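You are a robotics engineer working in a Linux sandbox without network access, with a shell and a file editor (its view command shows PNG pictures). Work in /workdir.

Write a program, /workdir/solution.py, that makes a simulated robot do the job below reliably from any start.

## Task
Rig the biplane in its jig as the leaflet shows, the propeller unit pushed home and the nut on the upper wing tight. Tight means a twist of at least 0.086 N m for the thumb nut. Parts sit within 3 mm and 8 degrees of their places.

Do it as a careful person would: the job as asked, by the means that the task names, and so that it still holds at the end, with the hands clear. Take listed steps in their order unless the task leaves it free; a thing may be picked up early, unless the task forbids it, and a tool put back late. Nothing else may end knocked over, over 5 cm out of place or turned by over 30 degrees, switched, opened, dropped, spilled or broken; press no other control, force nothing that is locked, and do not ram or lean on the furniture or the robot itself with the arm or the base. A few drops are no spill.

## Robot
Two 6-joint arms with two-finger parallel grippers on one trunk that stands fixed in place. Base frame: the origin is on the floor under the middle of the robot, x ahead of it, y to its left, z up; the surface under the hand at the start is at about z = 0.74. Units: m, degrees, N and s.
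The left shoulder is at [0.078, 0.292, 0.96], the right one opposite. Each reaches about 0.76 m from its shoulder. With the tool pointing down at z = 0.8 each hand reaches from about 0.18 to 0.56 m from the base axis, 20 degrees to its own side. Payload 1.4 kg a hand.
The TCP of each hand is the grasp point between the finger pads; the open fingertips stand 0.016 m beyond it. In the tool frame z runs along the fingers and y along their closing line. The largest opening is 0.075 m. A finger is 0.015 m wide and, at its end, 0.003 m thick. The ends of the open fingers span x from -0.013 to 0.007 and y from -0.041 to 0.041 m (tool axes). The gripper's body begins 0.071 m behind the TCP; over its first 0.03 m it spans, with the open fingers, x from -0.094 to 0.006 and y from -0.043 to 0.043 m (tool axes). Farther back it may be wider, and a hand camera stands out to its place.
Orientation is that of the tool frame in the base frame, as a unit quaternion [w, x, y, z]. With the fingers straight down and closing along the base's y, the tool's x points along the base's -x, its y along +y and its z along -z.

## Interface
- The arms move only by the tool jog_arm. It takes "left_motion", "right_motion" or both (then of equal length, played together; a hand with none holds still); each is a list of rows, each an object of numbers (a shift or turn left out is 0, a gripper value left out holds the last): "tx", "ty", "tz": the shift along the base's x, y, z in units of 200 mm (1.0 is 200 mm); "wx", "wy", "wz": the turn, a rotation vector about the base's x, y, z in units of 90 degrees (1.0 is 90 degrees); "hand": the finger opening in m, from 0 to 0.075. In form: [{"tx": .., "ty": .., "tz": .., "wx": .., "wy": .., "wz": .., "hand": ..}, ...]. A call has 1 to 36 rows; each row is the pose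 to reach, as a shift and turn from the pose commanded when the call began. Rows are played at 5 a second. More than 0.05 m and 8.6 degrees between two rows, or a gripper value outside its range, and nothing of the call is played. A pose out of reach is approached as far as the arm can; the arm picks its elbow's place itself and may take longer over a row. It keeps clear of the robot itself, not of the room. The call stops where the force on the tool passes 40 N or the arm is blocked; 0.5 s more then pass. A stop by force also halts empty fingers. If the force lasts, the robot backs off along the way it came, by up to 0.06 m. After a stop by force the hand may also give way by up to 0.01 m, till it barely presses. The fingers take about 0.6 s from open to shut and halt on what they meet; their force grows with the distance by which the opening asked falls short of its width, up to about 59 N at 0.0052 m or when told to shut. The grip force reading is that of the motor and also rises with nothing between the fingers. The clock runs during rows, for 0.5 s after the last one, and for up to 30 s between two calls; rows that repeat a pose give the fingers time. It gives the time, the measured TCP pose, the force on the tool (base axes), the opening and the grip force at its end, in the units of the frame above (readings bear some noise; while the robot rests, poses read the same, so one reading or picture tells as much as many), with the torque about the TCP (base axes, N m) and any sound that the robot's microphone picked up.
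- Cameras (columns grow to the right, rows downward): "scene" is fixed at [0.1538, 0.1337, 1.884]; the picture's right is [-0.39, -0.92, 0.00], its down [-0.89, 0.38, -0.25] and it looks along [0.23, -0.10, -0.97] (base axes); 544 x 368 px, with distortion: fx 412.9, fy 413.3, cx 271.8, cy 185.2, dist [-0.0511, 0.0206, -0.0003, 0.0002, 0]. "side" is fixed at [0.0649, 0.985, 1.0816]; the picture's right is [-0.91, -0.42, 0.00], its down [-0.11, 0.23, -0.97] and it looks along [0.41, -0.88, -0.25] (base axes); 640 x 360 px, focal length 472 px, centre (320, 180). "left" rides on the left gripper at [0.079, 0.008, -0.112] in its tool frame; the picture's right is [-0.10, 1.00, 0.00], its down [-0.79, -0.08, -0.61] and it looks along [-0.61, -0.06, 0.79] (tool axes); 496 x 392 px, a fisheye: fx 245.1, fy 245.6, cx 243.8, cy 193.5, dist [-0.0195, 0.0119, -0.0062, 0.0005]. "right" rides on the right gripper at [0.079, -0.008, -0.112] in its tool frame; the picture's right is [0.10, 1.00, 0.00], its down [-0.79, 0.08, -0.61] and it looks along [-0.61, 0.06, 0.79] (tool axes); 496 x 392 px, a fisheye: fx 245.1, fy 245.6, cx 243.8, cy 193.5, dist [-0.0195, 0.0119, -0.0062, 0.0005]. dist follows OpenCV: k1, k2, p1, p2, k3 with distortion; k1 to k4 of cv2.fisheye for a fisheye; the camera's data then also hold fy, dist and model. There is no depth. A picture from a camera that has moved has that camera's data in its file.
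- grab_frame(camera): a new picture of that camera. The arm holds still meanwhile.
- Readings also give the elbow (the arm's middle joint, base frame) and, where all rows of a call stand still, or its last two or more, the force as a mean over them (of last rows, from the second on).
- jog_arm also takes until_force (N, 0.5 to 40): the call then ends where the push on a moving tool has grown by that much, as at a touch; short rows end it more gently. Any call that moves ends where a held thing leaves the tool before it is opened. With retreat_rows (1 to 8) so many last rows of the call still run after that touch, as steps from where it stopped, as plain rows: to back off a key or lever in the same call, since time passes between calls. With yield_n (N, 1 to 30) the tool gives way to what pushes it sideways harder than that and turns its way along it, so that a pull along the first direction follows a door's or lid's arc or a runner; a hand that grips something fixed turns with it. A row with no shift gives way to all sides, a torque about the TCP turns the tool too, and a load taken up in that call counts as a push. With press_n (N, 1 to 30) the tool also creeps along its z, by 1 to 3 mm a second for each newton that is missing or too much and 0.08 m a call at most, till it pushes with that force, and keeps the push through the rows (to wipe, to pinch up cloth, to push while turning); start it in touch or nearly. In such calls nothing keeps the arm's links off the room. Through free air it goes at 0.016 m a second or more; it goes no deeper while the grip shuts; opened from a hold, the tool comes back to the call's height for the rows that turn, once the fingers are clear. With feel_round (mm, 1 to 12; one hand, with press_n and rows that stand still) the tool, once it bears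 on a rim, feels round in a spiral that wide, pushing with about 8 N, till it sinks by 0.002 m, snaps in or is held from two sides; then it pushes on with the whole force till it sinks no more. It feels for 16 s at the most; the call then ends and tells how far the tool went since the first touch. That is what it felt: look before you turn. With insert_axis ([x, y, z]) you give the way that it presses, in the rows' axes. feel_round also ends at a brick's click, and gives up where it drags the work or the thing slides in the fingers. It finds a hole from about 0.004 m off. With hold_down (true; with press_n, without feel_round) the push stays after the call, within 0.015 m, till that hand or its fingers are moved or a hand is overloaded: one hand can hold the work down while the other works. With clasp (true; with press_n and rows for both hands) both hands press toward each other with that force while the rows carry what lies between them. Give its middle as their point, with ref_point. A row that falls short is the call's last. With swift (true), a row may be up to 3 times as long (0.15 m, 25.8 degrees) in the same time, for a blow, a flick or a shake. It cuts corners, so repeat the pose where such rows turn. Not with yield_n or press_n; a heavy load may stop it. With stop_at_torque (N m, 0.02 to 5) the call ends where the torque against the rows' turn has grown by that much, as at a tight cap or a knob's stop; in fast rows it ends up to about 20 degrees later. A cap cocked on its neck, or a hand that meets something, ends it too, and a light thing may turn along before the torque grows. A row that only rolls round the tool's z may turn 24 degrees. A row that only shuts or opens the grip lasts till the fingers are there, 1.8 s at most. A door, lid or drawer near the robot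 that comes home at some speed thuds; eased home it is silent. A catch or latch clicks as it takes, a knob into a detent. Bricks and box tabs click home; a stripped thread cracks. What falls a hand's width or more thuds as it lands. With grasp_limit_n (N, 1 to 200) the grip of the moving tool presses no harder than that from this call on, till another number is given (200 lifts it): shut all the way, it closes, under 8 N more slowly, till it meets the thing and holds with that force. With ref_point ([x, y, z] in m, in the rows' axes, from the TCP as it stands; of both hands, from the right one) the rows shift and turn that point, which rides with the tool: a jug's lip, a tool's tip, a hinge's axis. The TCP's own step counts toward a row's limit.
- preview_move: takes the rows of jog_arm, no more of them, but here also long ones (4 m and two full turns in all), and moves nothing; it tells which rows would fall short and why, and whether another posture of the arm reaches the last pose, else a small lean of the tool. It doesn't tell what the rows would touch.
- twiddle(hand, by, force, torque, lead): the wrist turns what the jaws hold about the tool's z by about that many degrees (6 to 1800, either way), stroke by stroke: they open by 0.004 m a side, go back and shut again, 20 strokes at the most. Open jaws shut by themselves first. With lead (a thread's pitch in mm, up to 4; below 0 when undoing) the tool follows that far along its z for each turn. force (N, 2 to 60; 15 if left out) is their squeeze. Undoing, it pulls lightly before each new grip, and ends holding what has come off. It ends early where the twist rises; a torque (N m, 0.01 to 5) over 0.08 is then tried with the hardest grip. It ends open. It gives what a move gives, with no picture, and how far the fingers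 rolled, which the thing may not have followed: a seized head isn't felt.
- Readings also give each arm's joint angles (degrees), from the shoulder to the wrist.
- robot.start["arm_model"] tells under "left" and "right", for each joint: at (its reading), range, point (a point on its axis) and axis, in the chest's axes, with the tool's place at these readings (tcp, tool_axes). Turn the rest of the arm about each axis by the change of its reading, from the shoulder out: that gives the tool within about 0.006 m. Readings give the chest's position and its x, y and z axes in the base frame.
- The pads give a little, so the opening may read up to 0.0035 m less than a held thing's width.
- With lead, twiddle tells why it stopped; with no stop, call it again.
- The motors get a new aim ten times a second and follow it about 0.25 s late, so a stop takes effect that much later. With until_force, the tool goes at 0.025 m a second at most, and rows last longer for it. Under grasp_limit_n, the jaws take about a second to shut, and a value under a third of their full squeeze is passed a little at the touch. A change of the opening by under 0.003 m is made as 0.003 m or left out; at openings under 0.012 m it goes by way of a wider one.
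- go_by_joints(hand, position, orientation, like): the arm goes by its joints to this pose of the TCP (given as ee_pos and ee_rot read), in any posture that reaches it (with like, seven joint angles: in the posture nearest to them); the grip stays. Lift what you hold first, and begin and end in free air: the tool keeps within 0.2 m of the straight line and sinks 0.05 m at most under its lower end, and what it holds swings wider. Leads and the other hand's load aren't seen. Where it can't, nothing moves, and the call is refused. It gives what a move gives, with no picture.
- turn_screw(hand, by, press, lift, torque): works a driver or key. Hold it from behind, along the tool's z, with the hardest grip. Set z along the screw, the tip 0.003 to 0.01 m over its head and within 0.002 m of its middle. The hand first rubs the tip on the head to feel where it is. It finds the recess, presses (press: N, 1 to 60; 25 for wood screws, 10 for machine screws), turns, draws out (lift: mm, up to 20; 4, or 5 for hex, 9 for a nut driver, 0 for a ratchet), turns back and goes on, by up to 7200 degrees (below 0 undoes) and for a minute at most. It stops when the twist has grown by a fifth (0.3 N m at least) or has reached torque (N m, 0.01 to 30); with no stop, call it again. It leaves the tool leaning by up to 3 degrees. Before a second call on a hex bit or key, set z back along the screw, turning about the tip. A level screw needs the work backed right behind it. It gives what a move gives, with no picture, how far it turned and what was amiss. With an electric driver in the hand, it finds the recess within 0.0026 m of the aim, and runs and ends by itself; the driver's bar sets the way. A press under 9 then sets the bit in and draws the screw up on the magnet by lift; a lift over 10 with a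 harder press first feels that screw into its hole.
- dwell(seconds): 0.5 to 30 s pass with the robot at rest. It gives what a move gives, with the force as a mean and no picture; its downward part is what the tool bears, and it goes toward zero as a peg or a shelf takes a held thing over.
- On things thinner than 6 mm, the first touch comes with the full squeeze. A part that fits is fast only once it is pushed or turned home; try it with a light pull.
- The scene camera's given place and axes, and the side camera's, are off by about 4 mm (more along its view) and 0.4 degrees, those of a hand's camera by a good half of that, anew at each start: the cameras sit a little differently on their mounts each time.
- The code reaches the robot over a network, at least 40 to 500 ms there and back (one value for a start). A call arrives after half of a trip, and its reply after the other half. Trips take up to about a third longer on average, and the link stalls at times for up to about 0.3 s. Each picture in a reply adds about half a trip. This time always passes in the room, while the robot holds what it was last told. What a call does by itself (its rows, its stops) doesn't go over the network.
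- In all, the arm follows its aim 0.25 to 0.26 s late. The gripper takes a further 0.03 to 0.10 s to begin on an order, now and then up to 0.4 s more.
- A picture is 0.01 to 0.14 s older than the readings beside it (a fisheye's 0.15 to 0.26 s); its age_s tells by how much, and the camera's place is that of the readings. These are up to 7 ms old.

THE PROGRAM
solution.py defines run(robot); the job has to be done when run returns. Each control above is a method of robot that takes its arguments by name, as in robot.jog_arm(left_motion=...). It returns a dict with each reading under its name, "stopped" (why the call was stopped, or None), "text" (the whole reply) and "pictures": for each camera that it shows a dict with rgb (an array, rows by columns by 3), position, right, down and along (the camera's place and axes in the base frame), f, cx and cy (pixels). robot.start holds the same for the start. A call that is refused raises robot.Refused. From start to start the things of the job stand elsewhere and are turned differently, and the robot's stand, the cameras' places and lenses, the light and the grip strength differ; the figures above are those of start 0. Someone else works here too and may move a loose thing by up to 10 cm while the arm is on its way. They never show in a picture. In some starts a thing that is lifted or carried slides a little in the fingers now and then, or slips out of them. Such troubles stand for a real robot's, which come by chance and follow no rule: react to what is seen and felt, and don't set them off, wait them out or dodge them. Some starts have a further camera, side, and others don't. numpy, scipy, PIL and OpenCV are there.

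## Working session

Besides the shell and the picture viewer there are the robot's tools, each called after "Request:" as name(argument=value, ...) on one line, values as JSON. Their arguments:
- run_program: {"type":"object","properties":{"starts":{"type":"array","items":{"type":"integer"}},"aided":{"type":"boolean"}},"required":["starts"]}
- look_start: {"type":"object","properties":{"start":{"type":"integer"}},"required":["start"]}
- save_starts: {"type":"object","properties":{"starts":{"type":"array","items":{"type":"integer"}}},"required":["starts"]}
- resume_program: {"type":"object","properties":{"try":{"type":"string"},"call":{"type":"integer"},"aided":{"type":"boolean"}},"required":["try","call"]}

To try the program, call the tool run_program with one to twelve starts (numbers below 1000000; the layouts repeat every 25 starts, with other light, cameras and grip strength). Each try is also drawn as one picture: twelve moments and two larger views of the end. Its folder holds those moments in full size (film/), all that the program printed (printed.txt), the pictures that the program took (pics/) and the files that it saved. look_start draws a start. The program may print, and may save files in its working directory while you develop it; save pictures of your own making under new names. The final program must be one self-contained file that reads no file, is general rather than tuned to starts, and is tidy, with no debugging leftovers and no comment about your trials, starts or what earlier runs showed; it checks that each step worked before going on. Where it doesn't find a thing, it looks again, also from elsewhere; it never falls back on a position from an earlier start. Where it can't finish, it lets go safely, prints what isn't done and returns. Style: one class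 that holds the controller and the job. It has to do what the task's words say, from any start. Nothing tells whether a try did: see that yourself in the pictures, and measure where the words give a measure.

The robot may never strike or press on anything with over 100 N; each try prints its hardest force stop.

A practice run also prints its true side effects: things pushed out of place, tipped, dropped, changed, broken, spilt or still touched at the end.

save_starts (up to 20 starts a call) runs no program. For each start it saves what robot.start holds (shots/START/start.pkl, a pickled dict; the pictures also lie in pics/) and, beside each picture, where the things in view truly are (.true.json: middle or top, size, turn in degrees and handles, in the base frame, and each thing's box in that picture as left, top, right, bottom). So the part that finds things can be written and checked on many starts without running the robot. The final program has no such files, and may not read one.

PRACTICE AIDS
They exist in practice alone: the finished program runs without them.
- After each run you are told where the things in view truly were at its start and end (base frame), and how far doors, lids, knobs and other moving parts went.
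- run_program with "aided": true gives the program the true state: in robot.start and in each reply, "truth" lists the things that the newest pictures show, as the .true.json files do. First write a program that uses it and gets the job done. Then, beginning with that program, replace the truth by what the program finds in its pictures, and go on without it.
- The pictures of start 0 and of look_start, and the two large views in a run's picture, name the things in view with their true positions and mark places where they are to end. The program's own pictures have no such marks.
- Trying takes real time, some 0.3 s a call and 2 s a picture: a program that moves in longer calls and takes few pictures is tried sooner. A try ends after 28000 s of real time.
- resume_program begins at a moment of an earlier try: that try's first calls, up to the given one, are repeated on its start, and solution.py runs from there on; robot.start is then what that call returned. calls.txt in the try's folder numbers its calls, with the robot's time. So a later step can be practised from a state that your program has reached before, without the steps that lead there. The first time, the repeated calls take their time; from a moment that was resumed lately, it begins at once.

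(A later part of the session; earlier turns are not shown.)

```bash
cd /workdir; cat src/f_move.py
```

```text
    # ---- moving

    def terrain(self, *without, extra=()):
        """The height map of the room, the fixtures and the parts that lie still."""
        room = [box(-100, 135, -480, 480, 0, 905, "grey"), box(-100, 1020, -920, 920, 0, 600, "grey")]
        bodies = [(build(room), pose())]
        if "bench" in self.present:
            (x0, y0, _), (x1, _, _) = self.shapes["bench"].corners.min(0) / MM, self.shapes["bench"].corners.max(0) / MM
            beyond = [box(x1 + 20, x1 + 300, -900, 900, 0, 900, "grey"), box(x0 - 100, x1, y0 - 600, y0 - 25, 0, 30, "grey"),
                      box(x1 - 190, x1, y0 - 600, y0 - 50, 0, 300, "grey")]
            bodies.append((build(beyond), self.where("bench")))
        bodies += [(self.shapes[name], self.where(name)) for name in self.present if name not in list(without) + self.held()]
        return height_map(bodies + list(extra))

    def skins(self, hand, frames, width, load=True):
        """The skin points of an arm at many postures, piece by piece, the coarsest first, with their spacing."""
        for piece in sorted(self.pieces, key=lambda piece: -piece.shape.spacing):
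            yield piece, frames[..., piece.link, :, :] @ pose(np.multiply.outer(piece.jaw * width / 2, Y))
        name = self.arms[hand].load
        if name and load:
            yield Bag(link=6, jaw=0, shape=self.shapes[name]), frames[..., 6, :, :] @ inverse(self.where(hand + " tool")) @ self.where(name)

    def fits(self, hand, q, terrain, margin, width=None, load=True, floor=None):
        """Which postures keep a margin from the terrain to the sides and, unless given a floor margin, below."""
        width = self.arms[hand].width if width is None else width
        good = joint_room(q) > 0
        index = np.flatnonzero(good)
        frames, alive = self.frames(hand, q[index]), np.ones(len(index), bool)
        for piece, places in self.skins(hand, frames, np.broadcast_to(width, len(q))[index], load):
            if piece.link > 1 and alive.any():
                spacing, points = piece.shape.spacing, apply(places[alive], piece.shape.skin)
                below = (margin if floor is None else floor) + 0.25 * max(spacing - 5 * MM, 0)
                alive[alive] = (points[..., 2] - height_at(terrain, points, margin + 0.45 * spacing)).min(1) > below
        good[index] = alive
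        return good

    def apart(self, hand, q, gap=0.025, other_q=None, width=None):
        """Which postures keep a gap from the other arm."""
        other, good = OTHER[hand], np.ones(len(q), bool)
        skins = self.skins(other, self.frames(other, other_q), np.array(self.arms[other].width))
        tree = cKDTree(np.vstack([apply(place, piece.shape.skin) for piece, place in skins]))
        for piece, places in self.skins(hand, self.frames(hand, q), np.full(len(q), self.arms[hand].width if width is None else width)):
            shape, need = piece.shape, gap + 0.3 * piece.shape.spacing
            close = np.flatnonzero(good & (tree.query(apply(places, shape.middle))[0] < shape.radius + need))
            if len(close):
                points = apply(places[close], shape.skin[::max(1, int((0.012 / shape.spacing)**2))])
                good[close] = tree.query(points, distance_upper_bound=need)[0].min(1) >= need
        return good

    def send(self, hand, targets, opening=None, **options):
        """Plays commanded joint angles as rows.  Gives whether all were played."""
        arm, tools = self.arms[hand], []
        arm.opening = arm.opening if opening is None else opening
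        for target in np.clip(targets, JOINT_LOW - 2.5 * DEG, JOINT_HIGH + 2.5 * DEG):
            ends = links(arm.base, np.array([tools[-1] if tools else arm.command, target]))[:, 6]
            step = difference(*ends)
            count = int(max(norm(step[:3]) / 0.046, norm(step[3:]) / (8 * DEG))) + 1
            tools += list(np.linspace(tools[-1] if tools else arm.command, target, count + 1)[1:])
        for first in range(0, len(tools), 36):
            batch = np.array(tools[first:first + 36])
            origin, rows = links(arm.base, arm.command)[6], []
            for tool in links(arm.base, batch)[:, 6]:
                row = difference(tool, origin) / six(200, 90)
                rows.append(dict(zip(("tx", "ty", "tz", "wx", "wy", "wz"), map(float, row)), hand=float(arm.opening)))
            reply = self.robot.jog_arm(**{hand + "_motion": rows}, **options)
            self.note(reply)
            arm.command = batch[-1]
            if reply["stopped"] or "out of reach" in reply["text"]:
                self.resume(hand, arm.q)
                return False
        return True

    def resume(self, hand, q):
        """Goes to a posture by an absolute order, so that the commanded pose is known again."""
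        arm = self.arms[hand]
        tool = links(arm.base, q)[6]
        like = np.insert(q / DEG * JOINT_SIGNS[hand] + [0, 0, 90, 0, 90, 0], 2, 0)
        turn = np.roll(Rotation.from_matrix(tool[:3, :3]).as_quat(), 1)
        try:
            self.note(self.robot.go_by_joints(hand=hand, position=tool[:3, 3].tolist(), orientation=turn.tolist(), like=like.tolist()))
            arm.command = q
        except self.robot.Refused:
            arm.command = arm.q

    def glide(self, hand, path, pace=1.0, learn=True):
        """Goes through postures, leading each joint by its friction, and comes to rest without a push left."""
        arm, rows = self.arms[hand], []
        path = np.vstack([arm.q, path])
        tools = links(arm.base, path)[:, 6]
        lengths = [max(norm(step[:3]) / 0.036, norm(step[3:]) / (6 * DEG), np.abs(b - a).max() / (6 * DEG))
                   for step, a, b in zip(map(difference, tools[1:], tools[:-1]), path[:-1], path[1:])]
        marks = np.r_[0, np.cumsum(lengths) + 1e-9 * np.arange(1, len(path))]
        count = int(1.35 * marks[-1] / pace) + 2
        times = np.linspace(0, 1, count + 1)
        times = marks[-1] * (times - 0.3 * np.sin(2 * np.pi * times) / np.pi)
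        goals = np.stack([np.interp(times, marks, joint) for joint in path.T], 1)
        ahead = np.clip(np.diff(goals, axis=0) / np.diff(times)[:, None] * min(marks[-1], 1) / (0.3 * DEG), -1, 1)
        rows = goals[1:] + arm.bias + ahead * arm.band
        done = self.send(hand, list(rows) + [rows[-1]] * 2 + [path[-1] + arm.bias])
        if done and learn:
            self.learn_friction(hand, path[-1], ahead[-1] * (np.abs(path[-1] - path[-2]) > 1 * DEG))
        return done

    def learn_friction(self, hand, goal, ways):
        """Corrects the leads by how far the joints that ran these ways fell short of a goal."""
        arm = self.arms[hand]
        short = np.clip(goal - arm.q, -1 * DEG, 1 * DEG) * (np.abs(ways) > 0.99)
        arm.bias = arm.bias + 0.2 * short
        arm.band = np.clip(arm.band + 0.2 * short * ways, 0.5 * DEAD_BAND, 2 * DEAD_BAND)

    def route_is_free(self, hand, path, terrain, margin, care):
        """Whether a path of postures is free, with a margin that narrows toward its two ends, the more with less care."""
        q = np.vstack([np.linspace(a, b, int(np.abs(b - a).max() / (1.2 * DEG)) + 2) for a, b in zip(path[:-1], path[1:])])
        tools = self.frames(hand, q)[:, 6]
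        ends = np.min([norm(tools[:, :3, 3] - end[:3, 3]) + 0.05 * norm(rotvec(tools @ inverse(end))) for end in tools[[0, -1]]], 0)
        zones = np.digitize(ends, (0.008 / care, 0.022, 0.036, 0.052))
        margins = {4: (margin, 0.02), 3: (0.008, 0.016), 2: (0.005, 0.012), 1: (0.002, 0.012 * care)}
        return (all(self.fits(hand, q[zones == zone], terrain, side * care).all() for zone, (side, _) in margins.items())
                and all(self.apart(hand, q[zones == zone][::2], gap * care).all() for zone, (_, gap) in margins.items()))

    def set_jaws(self, hand, opening):
        """Opens or shuts empty jaws, after drawing back to where they have room.  Gives whether that could be done."""
        arm, tool, terrain = self.arms[hand], self.where(hand + " tool"), self.terrain()
        if abs(opening - arm.opening) < 1 * MM:
            return True
        widths = np.linspace(arm.width, opening, 8)
        for up, back in ((0, 0), (0.02, 0.01), (0, 0.04), (0.05, 0.02), (0.03, 0.08), (0.1, 0.03)):
            q = np.tile(self.reach(hand, pose(up * Z) @ tool @ pose(-back * Z)), (8, 1))
            if self.fits(hand, q, terrain, 6 * MM, widths).all() and self.apart(hand, q, 0.012, width=widths).all():
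                if up + back == 0 or self.travel(hand, q[0]):
                    return self.send(hand, [arm.command] * 3, opening)
        return self.park(hand) and self.send(hand, [arm.command] * 3, opening)

    def travel(self, hand, goal, opening=None):
        """Goes to a posture by a free way, with the jaws set first if an opening is given.  Gives whether it got there."""
        if opening is not None and not self.set_jaws(hand, opening):
            return False
        terrain = self.terrain()
        start, margin = self.arms[hand].q, 0.012 + min(2 * self.doubt(hand + " tool"), 0.03)
        back, home = np.array([0, -1, 0.2, 0.8, 0, 0]), PARKED * [np.sign(self.arms[hand].base[1, 3]), 1, 1, 1, 1, 1]
        for care, attempt in itertools.product((1, 0.5), range(70)):
            vias = []
            if attempt:
                wild = min(attempt / 30, 1.5) * (attempt > 4)
                for end in (start, goal):
                    via = end + back * DEG * (5 * attempt if attempt <= 4 else self.rng.uniform(4, 30)) + self.rng.normal(size=6) * 8 * DEG * wild
                    vias.append(np.clip(via, JOINT_LOW + 0.02, JOINT_HIGH - 0.02))
                if attempt > 20 and attempt % 2:
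                    vias.insert(1, np.r_[np.mean(vias, 0)[0], home[1:4], np.mean(vias, 0)[4:]] + self.rng.normal(size=6) * 8 * DEG)
            if self.route_is_free(hand, [start] + vias + [goal], terrain, margin, care):
                return self.glide(hand, vias + [goal])
        return False

    def park(self, hand):
        home = PARKED * [np.sign(self.arms[hand].base[1, 3]), 1, 1, 1, 1, 1]
        return norm(self.arms[hand].q - home) < 0.1 or self.travel(hand, home)

    def clear(self, hand):
        """Gets the other arm out of a hand's way, if need be after this one."""
        return self.park(OTHER[hand]) or self.park(hand) and self.park(OTHER[hand])

    def viewpoints(self, hand, target, names, reference="jig", distances=(0.13, 0.22)):
        """Free postures for a hand's camera to look at a point, those first that would tell most about some things."""
        n, arm, terrain = 2500, self.arms[hand], self.terrain()
        offset = target - arm.base[:3, 3]
        turns = (turned(Z, np.arctan2(offset[1], offset[0])) @ turned(Y, self.rng.uniform(10, 120, n) * DEG)
                 @ turned(Z, self.rng.uniform(-70, 70, n) * DEG) @ turned(X, self.rng.uniform(-115, 115, n) * DEG) @ FLANGE)
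        rays = unit(np.c_[self.rng.uniform(-0.45, 0.45, n), self.rng.uniform(-0.65, -0.15, n), np.ones(n)])
        local = apply(self.nodes[hand].anchor, rays * self.rng.uniform(*distances, n)[:, None])
        turns[:, :3, 3] = target - (turns[:, :3, :3] @ local[..., None])[..., 0]
        q = self.reach(hand, turns)
        q = q[joint_room(q) > 4 * DEG][:900]
        q = q[self.fits(hand, q, terrain, 0.014 + min(2 * self.doubt(hand + " tool"), 0.03))][:150]
        q = q[self.apart(hand, q, 0.04)][:30]
        return q[np.argsort(self.doubts_from(hand, q, target, names, reference) * (1 + 0.04 * norm(q - arm.q)))]

    def doubts_from(self, hand, postures, target, names, reference):
        """The doubt about some things near a point that would be left after a look from each posture."""
        nearby = [name for name in self.present if name in names + [reference]
                  or name not in ("bench", "leaflet") and norm(self.middle(name) - target) < 0.2]
        arm, doubts = self.arms[hand], []
        here, state, covariance = arm.q, self.state, self.covariance
        for posture in postures:
            self.state, self.covariance, arm.q = state.copy(), covariance.copy(), here
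            self.assume(hand, posture)
            learnt = self.forecast(hand, nearby)
            doubts.append(sum(self.doubt(name, reference, learnt) for name in names))
        self.state, self.covariance, arm.q = state, covariance, here
        return np.array(doubts)

    def forecast(self, camera, names):
        """The covariance that a picture of these things would leave."""
        edges = self.edges_of(camera, names, 10)
        if not len(edges.depth):
            return self.covariance
        rows = self.edge_rows(camera, edges)[2]
        weighted = rows.T * np.minimum(edges.contrast / 0.5, 1)**2 / self.edge_noise(camera, edges)
        return np.linalg.solve(np.eye(len(self.state)) + self.covariance @ weighted @ rows, self.covariance)

    def view(self, hand, target, names, **options):
        """Brings a hand's camera to a good place for a look at a point.  Gives whether it got there."""
        if self.arms[hand].load is None:
            self.set_jaws(hand, OPEN)
        return any(self.travel(hand, q) for q in self.viewpoints(hand, target, names, **options)[:4])
```

```bash
cd /workdir; cat src/g_hold.py
```

```text
    # ---- fine moves

    def slide(self, hand, goal, pace=0.3):
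        """Takes the tool to a pose in a straight line."""
        start = self.where(hand + " tool")
        way = difference(goal, start)
        shares = np.linspace(0, 1, int(norm(way[:3]) / 0.01) + 2)[1:]
        path = self.reach(hand, shifted(np.tile(start, (len(shares), 1, 1)), shares[:, None] * way))
        return self.glide(hand, np.clip(path, JOINT_LOW, JOINT_HIGH), pace)

    def nudge(self, hand, step):
        """Moves joints a little, each by a short pulse beyond its friction, and learns how strong that has to be."""
        arm, ways = self.arms[hand], np.sign(step)
        before, side = arm.q, ((ways > 0).astype(int), np.arange(6))
        self.send(hand, [before + ways * arm.pulses[side] + step / PULSE_GAIN, before + step + arm.bias])
        moved = (arm.q - before) * ways
        change = 0.4 * (np.abs(step) - moved) / PULSE_GAIN + 0.15 * DEG * (moved < 0.04 * DEG)
        arm.pulses[side] = np.clip(arm.pulses[side] + np.abs(ways) * change, 0.5 * PULSE, 1.7 * PULSE)

    def correct(self, hand, goal, weights, tolerance, joints=range(6)):
        """Nudges the joints that promise most, unless the tool is at a pose already.  The weights rate a motion about the origin."""
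        arm, frames = self.arms[hand], self.frames(hand)
        miss = weights @ lever(-frames[6, :3, 3]) @ difference(goal, frames[6])
        if norm(miss) < tolerance:
            return True
        slopes, choices = weights @ screws(frames), []
        sizes = (slopes**2).sum(0)
        for used in np.array(list(itertools.product(*((0, 1) if j in joints else (0,) for j in range(6))))[1:]):
            part = slopes * used
            step = np.linalg.solve(part.T @ part + np.diag(0.03 * sizes + 1e-7), part.T @ miss)
            choices.append((norm(miss - slopes @ step)**2 + sizes @ (used * SCATTER**2 + 0.03 * step**2), step))
        step = min(choices, key=lambda choice: choice[0])[1]
        if np.abs(step).max() > 0.9 * DEG or step[1]:
            self.glide(hand, [arm.q + step], 0.3)
        else:
            self.nudge(hand, step)
        return False

    def settle(self, hand, goal, tolerance):
        """Takes the tool to a pose in a straight line and corrects what is left."""
        self.slide(hand, goal)
        weights = np.diag([1, 1, 1, 0.03, 0.03, 0.03]) @ lever(goal[:3, 3])
        return any(self.correct(hand, goal, weights, tolerance) for _ in range(5))

    # ---- choosing grips

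    def grips(self, name, u):
        """Ways to hold a part, made from numbers between -1 and 1: the tool's poses in the part's frame, and what speaks against them."""
        sites = PARTS[name].sites
        centre, spread, yaw, count, width, slant, cost = (np.array(column, float)[pick(u[:, 0], len(sites))] for column in zip(*sites))
        centre, depth, tilt = (centre + u[:, 1:4] * spread) * MM, 4.5 + 8.5 * u[:, 4], u[:, 5] * slant
        aligned = turned(Z, (yaw + 360 * pick(u[:, 6], count) / count) * DEG) @ turned(Y, np.pi * (1 + 0.8 * u[:, 7]))
        turn, axis = turned(Y, tilt * DEG) @ aligned, aligned[:, :3, 1]
        tool = pose(centre) @ turn @ pose(np.c_[2 - 0.15 * depth + 3 * u[:, 8], 0 * depth, -depth] * MM)
        tip = depth + np.abs((turn[:, :3, 2] * axis).sum(1)) * width / 2
        cost = cost + 0.5 * (u[:, 1:4]**2 * (spread > 0)).sum(1) + (tilt / 9)**2 + (np.maximum(tip - 7, 0) / 4)**2 + 0.5 * u[:, 8]**2
        return Bag(tool=tool, centre=centre, axis=axis, width=width * MM, cost=np.where(tip < 13.5, cost, np.inf))

    def graspable(self, name, grips):
        """Which grips touch their part with the pads alone, with the jaws shut on it or open."""
        good = np.ones(len(grips.tool), bool)
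        for piece in self.pieces:
            margin = 0.3 * piece.shape.spacing
            for extra in (margin + 0.8 * MM, 0.009)[:1 + abs(piece.jaw)] if piece.link == 6 else ():
                places = grips.tool[good] @ pose(np.multiply.outer(piece.jaw * (grips.width[good] / 2 + extra), Y))
                good[good] = ~touches(self.shapes[name], apply(places, piece.shape.skin), margin).any(1)
        return good

    def rate(self, hand, tools, widths, end):
        """What speaks against having the tool at these poses at one end of a carry; 100 or more where it can't be done."""
        q, backed, risen = (self.reach(hand, t) for t in (tools, tools @ pose(-0.03 * Z), pose(end.rise) @ tools))
        room, widths = np.minimum(joint_room(q), np.minimum(joint_room(backed), joint_room(risen)) + 2 * DEG), np.minimum(widths + 0.016, OPEN)
        cost, free = (np.clip(12 - room / DEG, 0, 14) / 7)**2 + 1.5 * (1 + tools[:, 2, 2]) + 3, room > 2 * DEG
        free[free] = self.fits(hand, q[free], end.terrain, 1 * MM, widths[free], False, 0.5 * MM)
        free[free] = self.fits(hand, backed[free], end.terrain, 2.5 * MM, widths[free], False)
        cost += 100 * ~free
        for margin, floor in ((3 * MM, 1.7 * MM), (6 * MM, 3 * MM)):
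            free[free] = self.fits(hand, q[free], end.terrain, margin, widths[free], False, floor)
            cost -= 1.5 * free
        return cost

    def carries(self, name, start, end):
        """Searches, for each pair of poses at the two ends of a carry, the best hand and grip; all found, the best first."""
        shape, (axis, count, flips), pairs = self.shapes[name], PARTS[name].symmetry, max(len(start.places), len(end.places))
        u, found = self.rng.uniform(-1, 1, (20000, 19)), None
        for spread in (0.3, 0.2, 0.12, 0.06, 0):
            c = self.grips(name, u)
            c.u, c.hand, c.pair, c.twin = u, pick(u[:, 9], 2), pick(u[:, 10], pairs), turned(axis, 2 * np.pi * pick(u[:, 11], count) / count)
            if flips:
                flipped = turned(X, np.pi * pick(u[:, 12], 2) * (abs(self.where(name)[2, 2]) < 0.9))
                c.twin = pose(shape.middle) @ c.twin @ flipped @ pose(-shape.middle)
            for key, side, tilt in (("start", start, u[:, 13:16]), ("end", end, u[:, 16:19])):
                places = side.places[c.pair % len(side.places)] @ (c.twin if key == "end" else np.eye(4))
                askew = shifted(places @ pose(c.centre), np.c_[0 * tilt, tilt**3 * side.slack * DEG]) @ pose(-c.centre)
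                if key == "end":
                    askew[:, 2, 3] += apply(places, shape.corners)[..., 2].min(1) - apply(askew, shape.corners)[..., 2].min(1)
                vars(c)[key], c.cost = askew, c.cost + 3 * (tilt**6).sum(1) * (side.slack > 0)
            for h, hand in enumerate(HANDS):
                for key in ("start", "end"):
                    k = np.flatnonzero((c.hand == h) & np.isfinite(c.cost))
                    tools = vars(c)[key][k] @ c.tool[k]
                    c.cost[k[(joint_room(self.reach(hand, tools)) < 0) | (tools[:, 2, 2] > 0.3)]] = np.inf
            c = subset(c, np.flatnonzero(np.isfinite(c.cost))[:1500])
            c = subset(c, self.graspable(name, c))
            for h, hand in enumerate(HANDS):
                k = c.hand == h
                c.cost[k] += self.rate(hand, c.start[k] @ c.tool[k], c.width[k], start) + self.rate(hand, c.end[k] @ c.tool[k], c.width[k], end)
            found = c if found is None else Bag(**{key: np.concatenate([value, vars(found)[key]]) for key, value in vars(c).items()})
            found = subset(found, np.argsort(found.cost))
            u = self.rng.uniform(-1, 1, (6000, 19))
            if len(found.cost):
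                elite = found.u[np.argsort(found.cost + self.rng.uniform(0, 20 * spread, len(found.cost)))[:80]]
                mutants = np.clip(self.rng.choice(elite, len(u)) + spread * self.rng.normal(size=u.shape) * self.rng.random((len(u), 1)) * 1.5, -1, 1)
                u = np.where(self.rng.random(u.shape) < 0.05 + 0.5 * (np.arange(19) == 10), u, mutants)
        return subset(found, found.cost < 100)

    def spots(self, name, terrain):
        """Free places where a part can be put down for a while."""
        n, shape, part = 4000, self.shapes[name], PARTS[name]
        if part.holder == "tray":
            sockets = [strut for strut in ("left strut", "right strut") if strut not in self.fitted and strut != name]
            return np.array([self.seat_of(strut) for strut in sockets]).reshape(-1, 4, 4)
        if part.holder == "rack":
            places = self.where("rack") @ pose(self.rng.uniform((-8, -8, 14.8), (15, 8, 14.8), (8, 3)) * MM, self.rng.normal(size=(8, 1)) * 5 * DEG * Z)
            return places[:8 * (name == "tailplane")]
        standing = upright(part.ups[0])
        points = apply(standing, shape.skin)
        feet = points[points[:, 2] < points[:, 2].min() + 1.2 * MM]
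        spots = self.rng.uniform((-0.14, -0.45, 0), (0.2, 0.3, 0), (n, 3)) - points[:, 2].min() * Z
        places = self.where("jig") @ pose(spots, self.rng.uniform(-np.pi, np.pi, (n, 1)) * Z)
        soles, level = apply(places, feet), self.where("bench")[2, 3]
        around = np.stack([height_at(terrain, soles + 0.007 * step) for step in (X, -X, Y, -Y)], -1) - level
        on_bench = apply(inverse(self.where("bench")), soles)[..., 0].min(1) > self.shapes["bench"].corners[:, 0].min() + 0.014
        good = on_bench & (np.ptp(around, axis=2).max(1) < 1.5 * MM) & (around.min((1, 2)) > -2 * MM) & (around.max((1, 2)) < 6.5 * MM)
        places, lift = places[good], around[good].max((1, 2))
        places[:, 2, 3] += lift
        body = apply(places, points)
        clear = (np.maximum(body[..., 2] - 2 * MM, (level + lift + 1.5 * MM)[:, None]) > height_at(terrain, body, 0.014)).all(1)
        return (places[clear] @ standing)[:60]

    def seat_of(self, name):
        on = SEATS[name].on
        return (self.where(on) if on in self.fitted + ["jig"] else self.seat_of(on)) @ pose(SEATS[name].at)

    def in_the_way(self, name, of):
        """Whether a part lies where another is to go."""
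        points, there = apply(self.where(name), self.shapes[name].skin), apply(self.seat_of(of), self.shapes[of].skin)
        gaps, nearest = cKDTree(there[:, :2]).query(points[:, :2])
        return ((gaps < 0.03) & (points[:, 2] > there[nearest, 2] - 0.022)).any()

    def plan(self, name, early=False):
        """Chooses a carry that takes a part to its seat or else to a spot from where that can be done.

        Early, it reckons with the parts that are to be fitted before this one."""
        part, seat, goal = PARTS[name], SEATS[name], self.seat_of(name)
        first = [other for other in list(PARTS)[:list(PARTS).index(name)] if other not in self.fitted and early]
        seated = [(self.shapes[other], self.seat_of(other)) for other in first]
        now, later = self.terrain(name), self.terrain(name, *first, extra=seated)

        def end(places, terrain, slack=part.slack, rise=0.025 * Z):
            return Bag(places=places.reshape(-1, 4, 4), terrain=terrain, slack=slack, rise=rise)

        last, choices = end(goal, later, seat.slack, -goal[:3, :3] @ seat.way * (seat.depth + 0.012)), []
        if not any(self.in_the_way(name, other) for other in first):
            direct = self.carries(name, end(self.where(name), later), last)
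            choices += [Bag(**vars(subset(direct, 0)), total=direct.cost[0], spot=False)] if len(direct.cost) else []
        spots = self.spots(name, self.terrain(name, extra=seated)) if not choices or choices[0].total > 7 else []
        if len(spots):
            onward = 40 + 3 * norm(rotvec(spots @ inverse(goal)))
            ups = self.carries(name, end(spots, later), last)
            np.minimum.at(onward, ups.pair, ups.cost)
            good = np.flatnonzero(onward < onward.min() + 4)
            downs = self.carries(name, end(self.where(name), now), end(spots[good], now))
            if not len(downs.cost):
                good, downs = np.arange(len(spots)), self.carries(name, end(self.where(name), now), end(spots, now))
            totals = 0.6 * downs.cost + onward[good[downs.pair]] + 2
            choices += [Bag(**vars(subset(downs, totals.argmin())), total=totals.min(), spot=True)] if len(totals) else []
        return min(choices, key=lambda choice: choice.total, default=None)

    # ---- holding

    def take(self, name, carry):
        """Grips a part and lifts it.  Gives whether it is in the hand."""
        hand = HANDS[carry.hand]
        arm, grip = self.arms[hand], inverse(self.where(name)) @ carry.start @ carry.tool
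        opening = min(carry.width + 0.016, OPEN)
        if not self.travel(hand, self.reach(hand, self.where(name) @ grip @ pose(-0.03 * Z)), opening):
            return False
        for back, tolerance in ((0.016, 2 * MM), (0, 1.2 * MM)):
            if not self.sees(self.look(hand), name):
                self.withdraw(hand)
                return False
            self.settle(hand, self.where(name) @ grip @ pose(-back * Z), tolerance)
        self.look(hand)
        self.send(hand, [arm.command] * 7, 0, grasp_limit_n=SQUEEZE)
        if not max(carry.width - 0.006, 0.0003) < arm.width < carry.width + 0.004:
            self.withdraw(hand, opening)
            self.loosen(name, six(3, 5))
            return False
        tool = self.where(hand + " tool")
        held = inverse(tool) @ self.where(name)
        centre, askew = apply(held, carry.centre), np.cross(held[:3, :3] @ carry.axis, carry.tool[:3, :3].T @ carry.axis)
        self.put(name, tool @ pose(centre * (X + Z), askew) @ pose(-centre) @ held @ inverse(carry.twin), six((1, 1, 1), (2, 2, 2)), hand + " tool")
        end = inverse(self.where("jig") if carry.spot else self.seat_of(name)) @ carry.end @ inverse(carry.twin)
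        arm.load, arm.grip = name, Bag(width=arm.width, open=opening, end=end)
        self.lift(hand)
        return self.sees(self.look(hand), name)

    def withdraw(self, hand, opening=None):
        """Opens the jaws, if asked to, and draws the hand back along its fingers."""
        if opening:
            self.send(hand, [self.arms[hand].q + self.arms[hand].bias] * 3, opening)
        self.slide(hand, self.where(hand + " tool") @ pose(-0.03 * Z))

    def tool_for(self, hand, place):
        """The pose of the tool that has the part which it holds at a pose."""
        return place @ inverse(self.where(self.arms[hand].load)) @ self.where(hand + " tool")

    def let_go(self, hand, sigmas):
        """Opens the jaws and draws back from the part, which may settle by so much."""
        arm = self.arms[hand]
        name, arm.load = arm.load, None
        self.put(name, self.where(name), sigmas)
        self.withdraw(hand, arm.grip.open)

    def put_down(self, hand):
        """Stands the part in a hand on the spot that was planned for it."""
        name, place = self.arms[hand].load, self.where("jig") @ self.arms[hand].grip.end
        if not self.travel(hand, self.reach(hand, pose(0.025 * Z) @ self.tool_for(hand, place))):
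            return False
        self.look(hand)
        self.settle(hand, self.tool_for(hand, pose(0.5 * MM * Z) @ place), 1.5 * MM)
        self.let_go(hand, six(2, 2 + PARTS[name].slack / 3))
        self.look(hand)
        return True

    # ---- pushing

    def levers(self, hand, point, way):
        """How far a point that rides with a hand goes some way with each joint."""
        return way @ (lever(point) @ screws(self.frames(hand)))[:3]

    def relax(self, hand):
        self.send(hand, [self.arms[hand].q + self.arms[hand].bias])

    def swing(self, hand, point, drop, force):
        """Lowers a point by the shoulder alone till it has sunk so far or is met with a force."""
        arm = self.arms[hand]
        start, levers, lead = arm.q, self.levers(hand, point, -Z), arm.band[1]
        while levers @ (arm.q - start) < drop and start[1] + lead - arm.q[1] < arm.band[1] + 0.8 * DEG + force * levers[1] / STIFFNESS[1]:
            if not self.send(hand, [start + arm.bias + np.eye(6)[1] * (lead + step * DEG) for step in (0.1, 0.2, 0.3, 0.3)]):
                break
            lead += 0.3 * DEG
            log("  swing lead %.2f" % (lead / DEG), (arm.q - start) / DEG, "sunk %.2f" % (levers @ (arm.q - start) / MM))

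    def push(self, hand, point, force, shake=0):
        """Pushes at a point with a force, while the turret and the wrist tremble if asked to, and keeps pushing."""
        arm, levers = self.arms[hand], self.levers(hand, point, unit(force))
        goal = arm.q + arm.bias + norm(force) * levers / STIFFNESS + np.eye(6)[1] * arm.band * -unit(force)[2]
        beats = np.sign(np.sin(np.outer(np.arange(24) + 0.5, [np.pi, 0, 0, np.pi / 2, np.pi, np.pi / 3])))
        trembles = shake * beats * PULSE * np.minimum(np.linspace(0.8, 2.5, 24), 1.3)[:, None]
        self.send(hand, list(np.linspace(arm.command, goal, 5)[1:]) + list(goal + trembles)[:24 * (shake > 0)] + [goal])

    def guard(self, hand, name):
        """Holds shut fingers just over the plane, so that it can't tip when a part is pushed in, with their camera on the seat."""
        n, seat, other, terrain = 40000, SEATS[name], OTHER[hand], self.terrain()
        pivot, patches = seat.seesaw[0], self.rng.choice(seat.seesaw[1:].reshape(-1, 2, 3), n)
        spots, leans = self.rng.uniform(patches[:, 0], patches[:, 1]), np.c_[self.rng.uniform(-75, 75, (n, 2)), np.zeros(n)] * DEG
        tools = pose(turn=leans) @ turned(Z, self.rng.uniform(-np.pi, np.pi, n)) @ turned(Y, np.pi)
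        tips = apply(tools, FINGERTIP)
        tools[:, :3, 3] = spots - tips[np.arange(n), tips[..., 2].argmin(1)] + 1.3 * MM * Z
        places = self.where(seat.on) @ tools
        q, above, high = (self.reach(hand, pose(lift * Z) @ places) for lift in (0, 0.003, 0.025))
        k = np.flatnonzero((np.minimum(joint_room(q), joint_room(high)) > 5 * DEG) & (norm(leans) < 78 * DEG))
        k = k[self.fits(hand, above[k], terrain, 5 * MM, 0, floor=2 * MM)]
        for postures, other_q in ((q, None), (high, None), (q, self.reach(other, self.aim(other, 0)))):
            k = k[self.apart(hand, postures[k], 0.018, other_q, 0)]
        outward = unit((seat.at - pivot) * (X + Y))
        ratios = (seat.at - pivot) @ outward / ((pivot - spots[k]) @ outward)
        twists = screws(self.frames(hand, q[k]))
        levers = twists[:, 2] + np.cross(twists[:, 3:].swapaxes(1, 2), apply(self.where(seat.on), spots[k])[:, None])[..., 2]
        gives = ratios * (1.3 * MM + 4 * ratios * (levers**2 / STIFFNESS).sum(1))
        firm = np.argsort(gives * self.rng.uniform(1, 2.5, len(k)))[:40]
        costs = self.doubts_from(hand, q[k[firm]], self.mouth(name), [name], seat.on) + 0.12 * gives[firm]
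        log("guard", len(k), np.sort(costs)[:3] / MM, gives[firm][np.argsort(costs)][:3] / MM)
        best = next((i for i in k[firm][np.argsort(costs)][:4] if self.travel(hand, high[i], 0)), None)
        if best is None:
            return False
        for lift in (0.008, 0):
            self.look(hand)
            self.settle(hand, pose(lift * Z) @ self.where(seat.on) @ tools[best], 1.2 * MM + lift)
        log("guarding at", spots[best] / MM, "lean", leans[best] / DEG, mmdeg(difference(self.where(hand + " tool"), self.where(seat.on) @ tools[best])))
        return True

    def press(self, name, spot, force):
        """Pushes a part home with shut fingertips on a spot of it.  Gives whether they could get there."""
        n, terrain, way = 4000, self.terrain(), SEATS[name].way
        leans = np.c_[self.rng.uniform(-35, 35, (n, 2)), np.zeros(n)] * DEG
        tools = pose(spot) @ inverse(upright(way)) @ pose(turn=leans) @ turned(Z, self.rng.uniform(-np.pi, np.pi, n)) @ pose(-FINGERTIP.mean(0))
        for hand in self.nearer(self.middle(name)):
            q, near, far = (self.reach(hand, self.where(name) @ pose(-back * way) @ tools) for back in (0, 0.008, 0.025))
            k = np.flatnonzero(np.minimum(joint_room(q), joint_room(far)) > 8 * DEG)
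            k = k[self.fits(hand, near[k], terrain, 2 * MM, 0) & self.fits(hand, far[k], terrain, 8 * MM, 0)]
            k = k[np.argsort(norm(leans[k]))][:3]
            best = next((i for i in k if self.clear(hand) and self.travel(hand, far[i], 0)), None)
            if best is None:
                continue
            log("press", hand, leans[best] / DEG, q[best] / DEG)
            for back in (0.012, 0.003):
                self.look(hand)
                self.settle(hand, self.where(name) @ pose(-back * way) @ tools[best], 0.4 * MM + 0.15 * back)
            self.slide(hand, self.seat_of(name) @ pose(1 * MM * way) @ tools[best])
            self.push(hand, apply(self.where(name), spot), force * self.seat_of(name)[:3, :3] @ unit(way - 0.1 * Z))
            self.relax(hand)
            self.slide(hand, self.seat_of(name) @ pose(-0.025 * way) @ tools[best])
            self.put(name, self.seat_of(name), six(1.5, 2))
            return True
        return False

    def lift(self, hand):
        self.slide(hand, pose(0.025 * Z) @ self.where(hand + " tool"))

    # ---- fitting

    def aim(self, hand, lift):
        """The pose of the tool that has the part which it holds so far before its seat, as that was while at rest."""
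        arm = self.arms[hand]
        return self.tool_for(hand, self.where("jig") @ arm.grip.seat @ pose(-lift * SEATS[arm.load].way) @ arm.grip.end)

    def note_seat(self, hand):
        self.arms[hand].grip.seat = inverse(self.where("jig")) @ self.seat_of(self.arms[hand].load)

    def mouth(self, name):
        seat = SEATS[name]
        return apply(self.seat_of(name), seat.keys.mean(0) - seat.depth * seat.way)

    def gaps(self, name):
        """How far each of a part's key points is from its place, in the seat's axes."""
        return apply(inverse(self.seat_of(name)) @ self.where(name), SEATS[name].keys) - SEATS[name].keys

    def height(self, name):
        return -self.gaps(name).mean(0) @ SEATS[name].way

    def is_within(self, name, height):
        """Whether a part is in line with its seat and at most so far short of it."""
        gaps, way = self.gaps(name), SEATS[name].way
        return norm(np.cross(gaps, way)).max() < 2 * MM and -1.5 * MM < self.height(name) < height

    def is_home(self, name, tolerance=1.8 * MM):
        return norm(self.gaps(name)).max() < tolerance and norm(rotvec(inverse(self.seat_of(name)) @ self.where(name))) < 6 * DEG

    def is_level(self):
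        """Whether the plane rests in its jig."""
        return all(self.is_home(name) for name in self.fitted[:2])

    def holds(self, hand):
        return self.arms[hand].width > self.arms[hand].grip.width - 1.2 * MM

    def look_twice(self, hand):
        return [self.look(hand), self.look(OTHER[hand])]

    def entry(self, hand):
        """How the tool moves about the origin when the part in it goes one unit toward its seat by the fewest joints."""
        name, twists = self.arms[hand].load, screws(self.frames(hand))
        way, moves = self.seat_of(name)[:3, :3] @ SEATS[name].way, lever(self.mouth(name)) @ twists
        if SEATS[name].way[2]:
            return twists[:, 1] / (way @ moves[:3, 1])
        return twists[:, [0, 3]] @ np.linalg.solve(moves[:2, [0, 3]], way[:2])

    def line_up(self, hand, tolerance):
        """Nudges a part, under both cameras, to where its entry leads into its seat's mouth."""
        name = self.arms[hand].load
        seat = SEATS[name]
        for attempt in range(24):
            self.look_twice(hand)
            if not self.holds(hand) or not self.is_level():
                return False
            self.note_seat(hand)
            way, keys = self.seat_of(name)[:3, :3] @ seat.way, apply(self.where(name), seat.keys)
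            moves, entry, tool = np.array([lever(key)[:3] for key in keys]), self.entry(hand), self.where(hand + " tool")
            aside = np.vstack((np.eye(3) - np.outer(way, way)) @ moves) / np.sqrt(len(keys))
            weights = np.vstack([aside, 0.012 * np.eye(6)[3:]]) @ (np.eye(6) - np.outer(entry, way @ moves.mean(0)))
            goal, hover = self.aim(hand, seat.depth), self.height(name) - seat.depth
            self.show(name, "miss %.2f" % (norm(weights @ lever(-tool[:3, 3]) @ difference(goal, tool)) / MM))
            if not 1 * MM < hover < 7 * MM:
                self.slide(hand, shifted(goal, lever(goal[:3, 3]) @ entry * -3.5 * MM))
            elif self.correct(hand, goal, weights, tolerance * (1 + attempt / 12), (0, 2, 3, 4, 5)):
                return True
        return False

    def watch(self, hand, name):
        """Brings a hand's camera to where it sees a part meet its seat."""
        return any(self.view(hand, self.mouth(name), [name], reference=SEATS[name].on, distances=(far, far + 0.1)) for far in (0.12, 0.22, 0.32))

    def edge_on(self, hand, height):
        """Nudges the part in a hand along its entry till it is only so far short of its seat."""
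        name = self.arms[hand].load
        weights = np.diag([1, 1, 0, 0, 0, 0]) @ lever(self.mouth(name))
        for _ in range(int((self.height(name) - height) / (1.5 * MM)) + 2):
            if self.height(name) > height:
                self.correct(hand, self.aim(hand, max(self.height(name) - 2 * MM, height - 0.5 * MM)), weights, 0, (0, 3))
                self.show(name, "edging")

    def work_in(self, hand, force):
        """Shakes the part in a hand while pushing it toward its seat."""
        name = self.arms[hand].load
        self.push(hand, apply(self.where(name), SEATS[name].keys.mean(0)), force * self.seat_of(name)[:3, :3] @ SEATS[name].way, 1)
        self.relax(hand)
        self.look_twice(hand)
        self.show(name, "shaken")

    def insert(self, hand):
        """Takes the part in a hand into its seat.  Gives whether it got there."""
        name = self.arms[hand].load
        seat = SEATS[name]
        inside = seat.depth - 2 * MM
        for attempt in range(6):
            if attempt:
                self.slide(hand, self.aim(hand, seat.depth + 0.007))
            if not self.line_up(hand, seat.play):
                continue
            if seat.way[2]:
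                self.swing(hand, self.mouth(name), self.height(name) - inside + 0.5 * MM, 1)
            else:
                self.edge_on(hand, inside - 0.5 * MM)
            self.relax(hand)
            self.look_twice(hand)
            self.show(name, "swung")
            if not self.is_within(name, inside):
                self.work_in(hand, 1.5)
            if self.is_within(name, inside):
                break
        else:
            return False
        self.checkpoint("entered " + name)
        for force in (0, 2, 3, 4):
            if self.is_within(name, seat.rest):
                break
            if force and self.is_level():
                self.work_in(hand, force)
            self.slide(hand, pose(-0.7 * MM * Z) @ self.aim(hand, 0))
            self.look_twice(hand)
            self.show(name, "lowered")
        return self.is_within(name, seat.rest)
```

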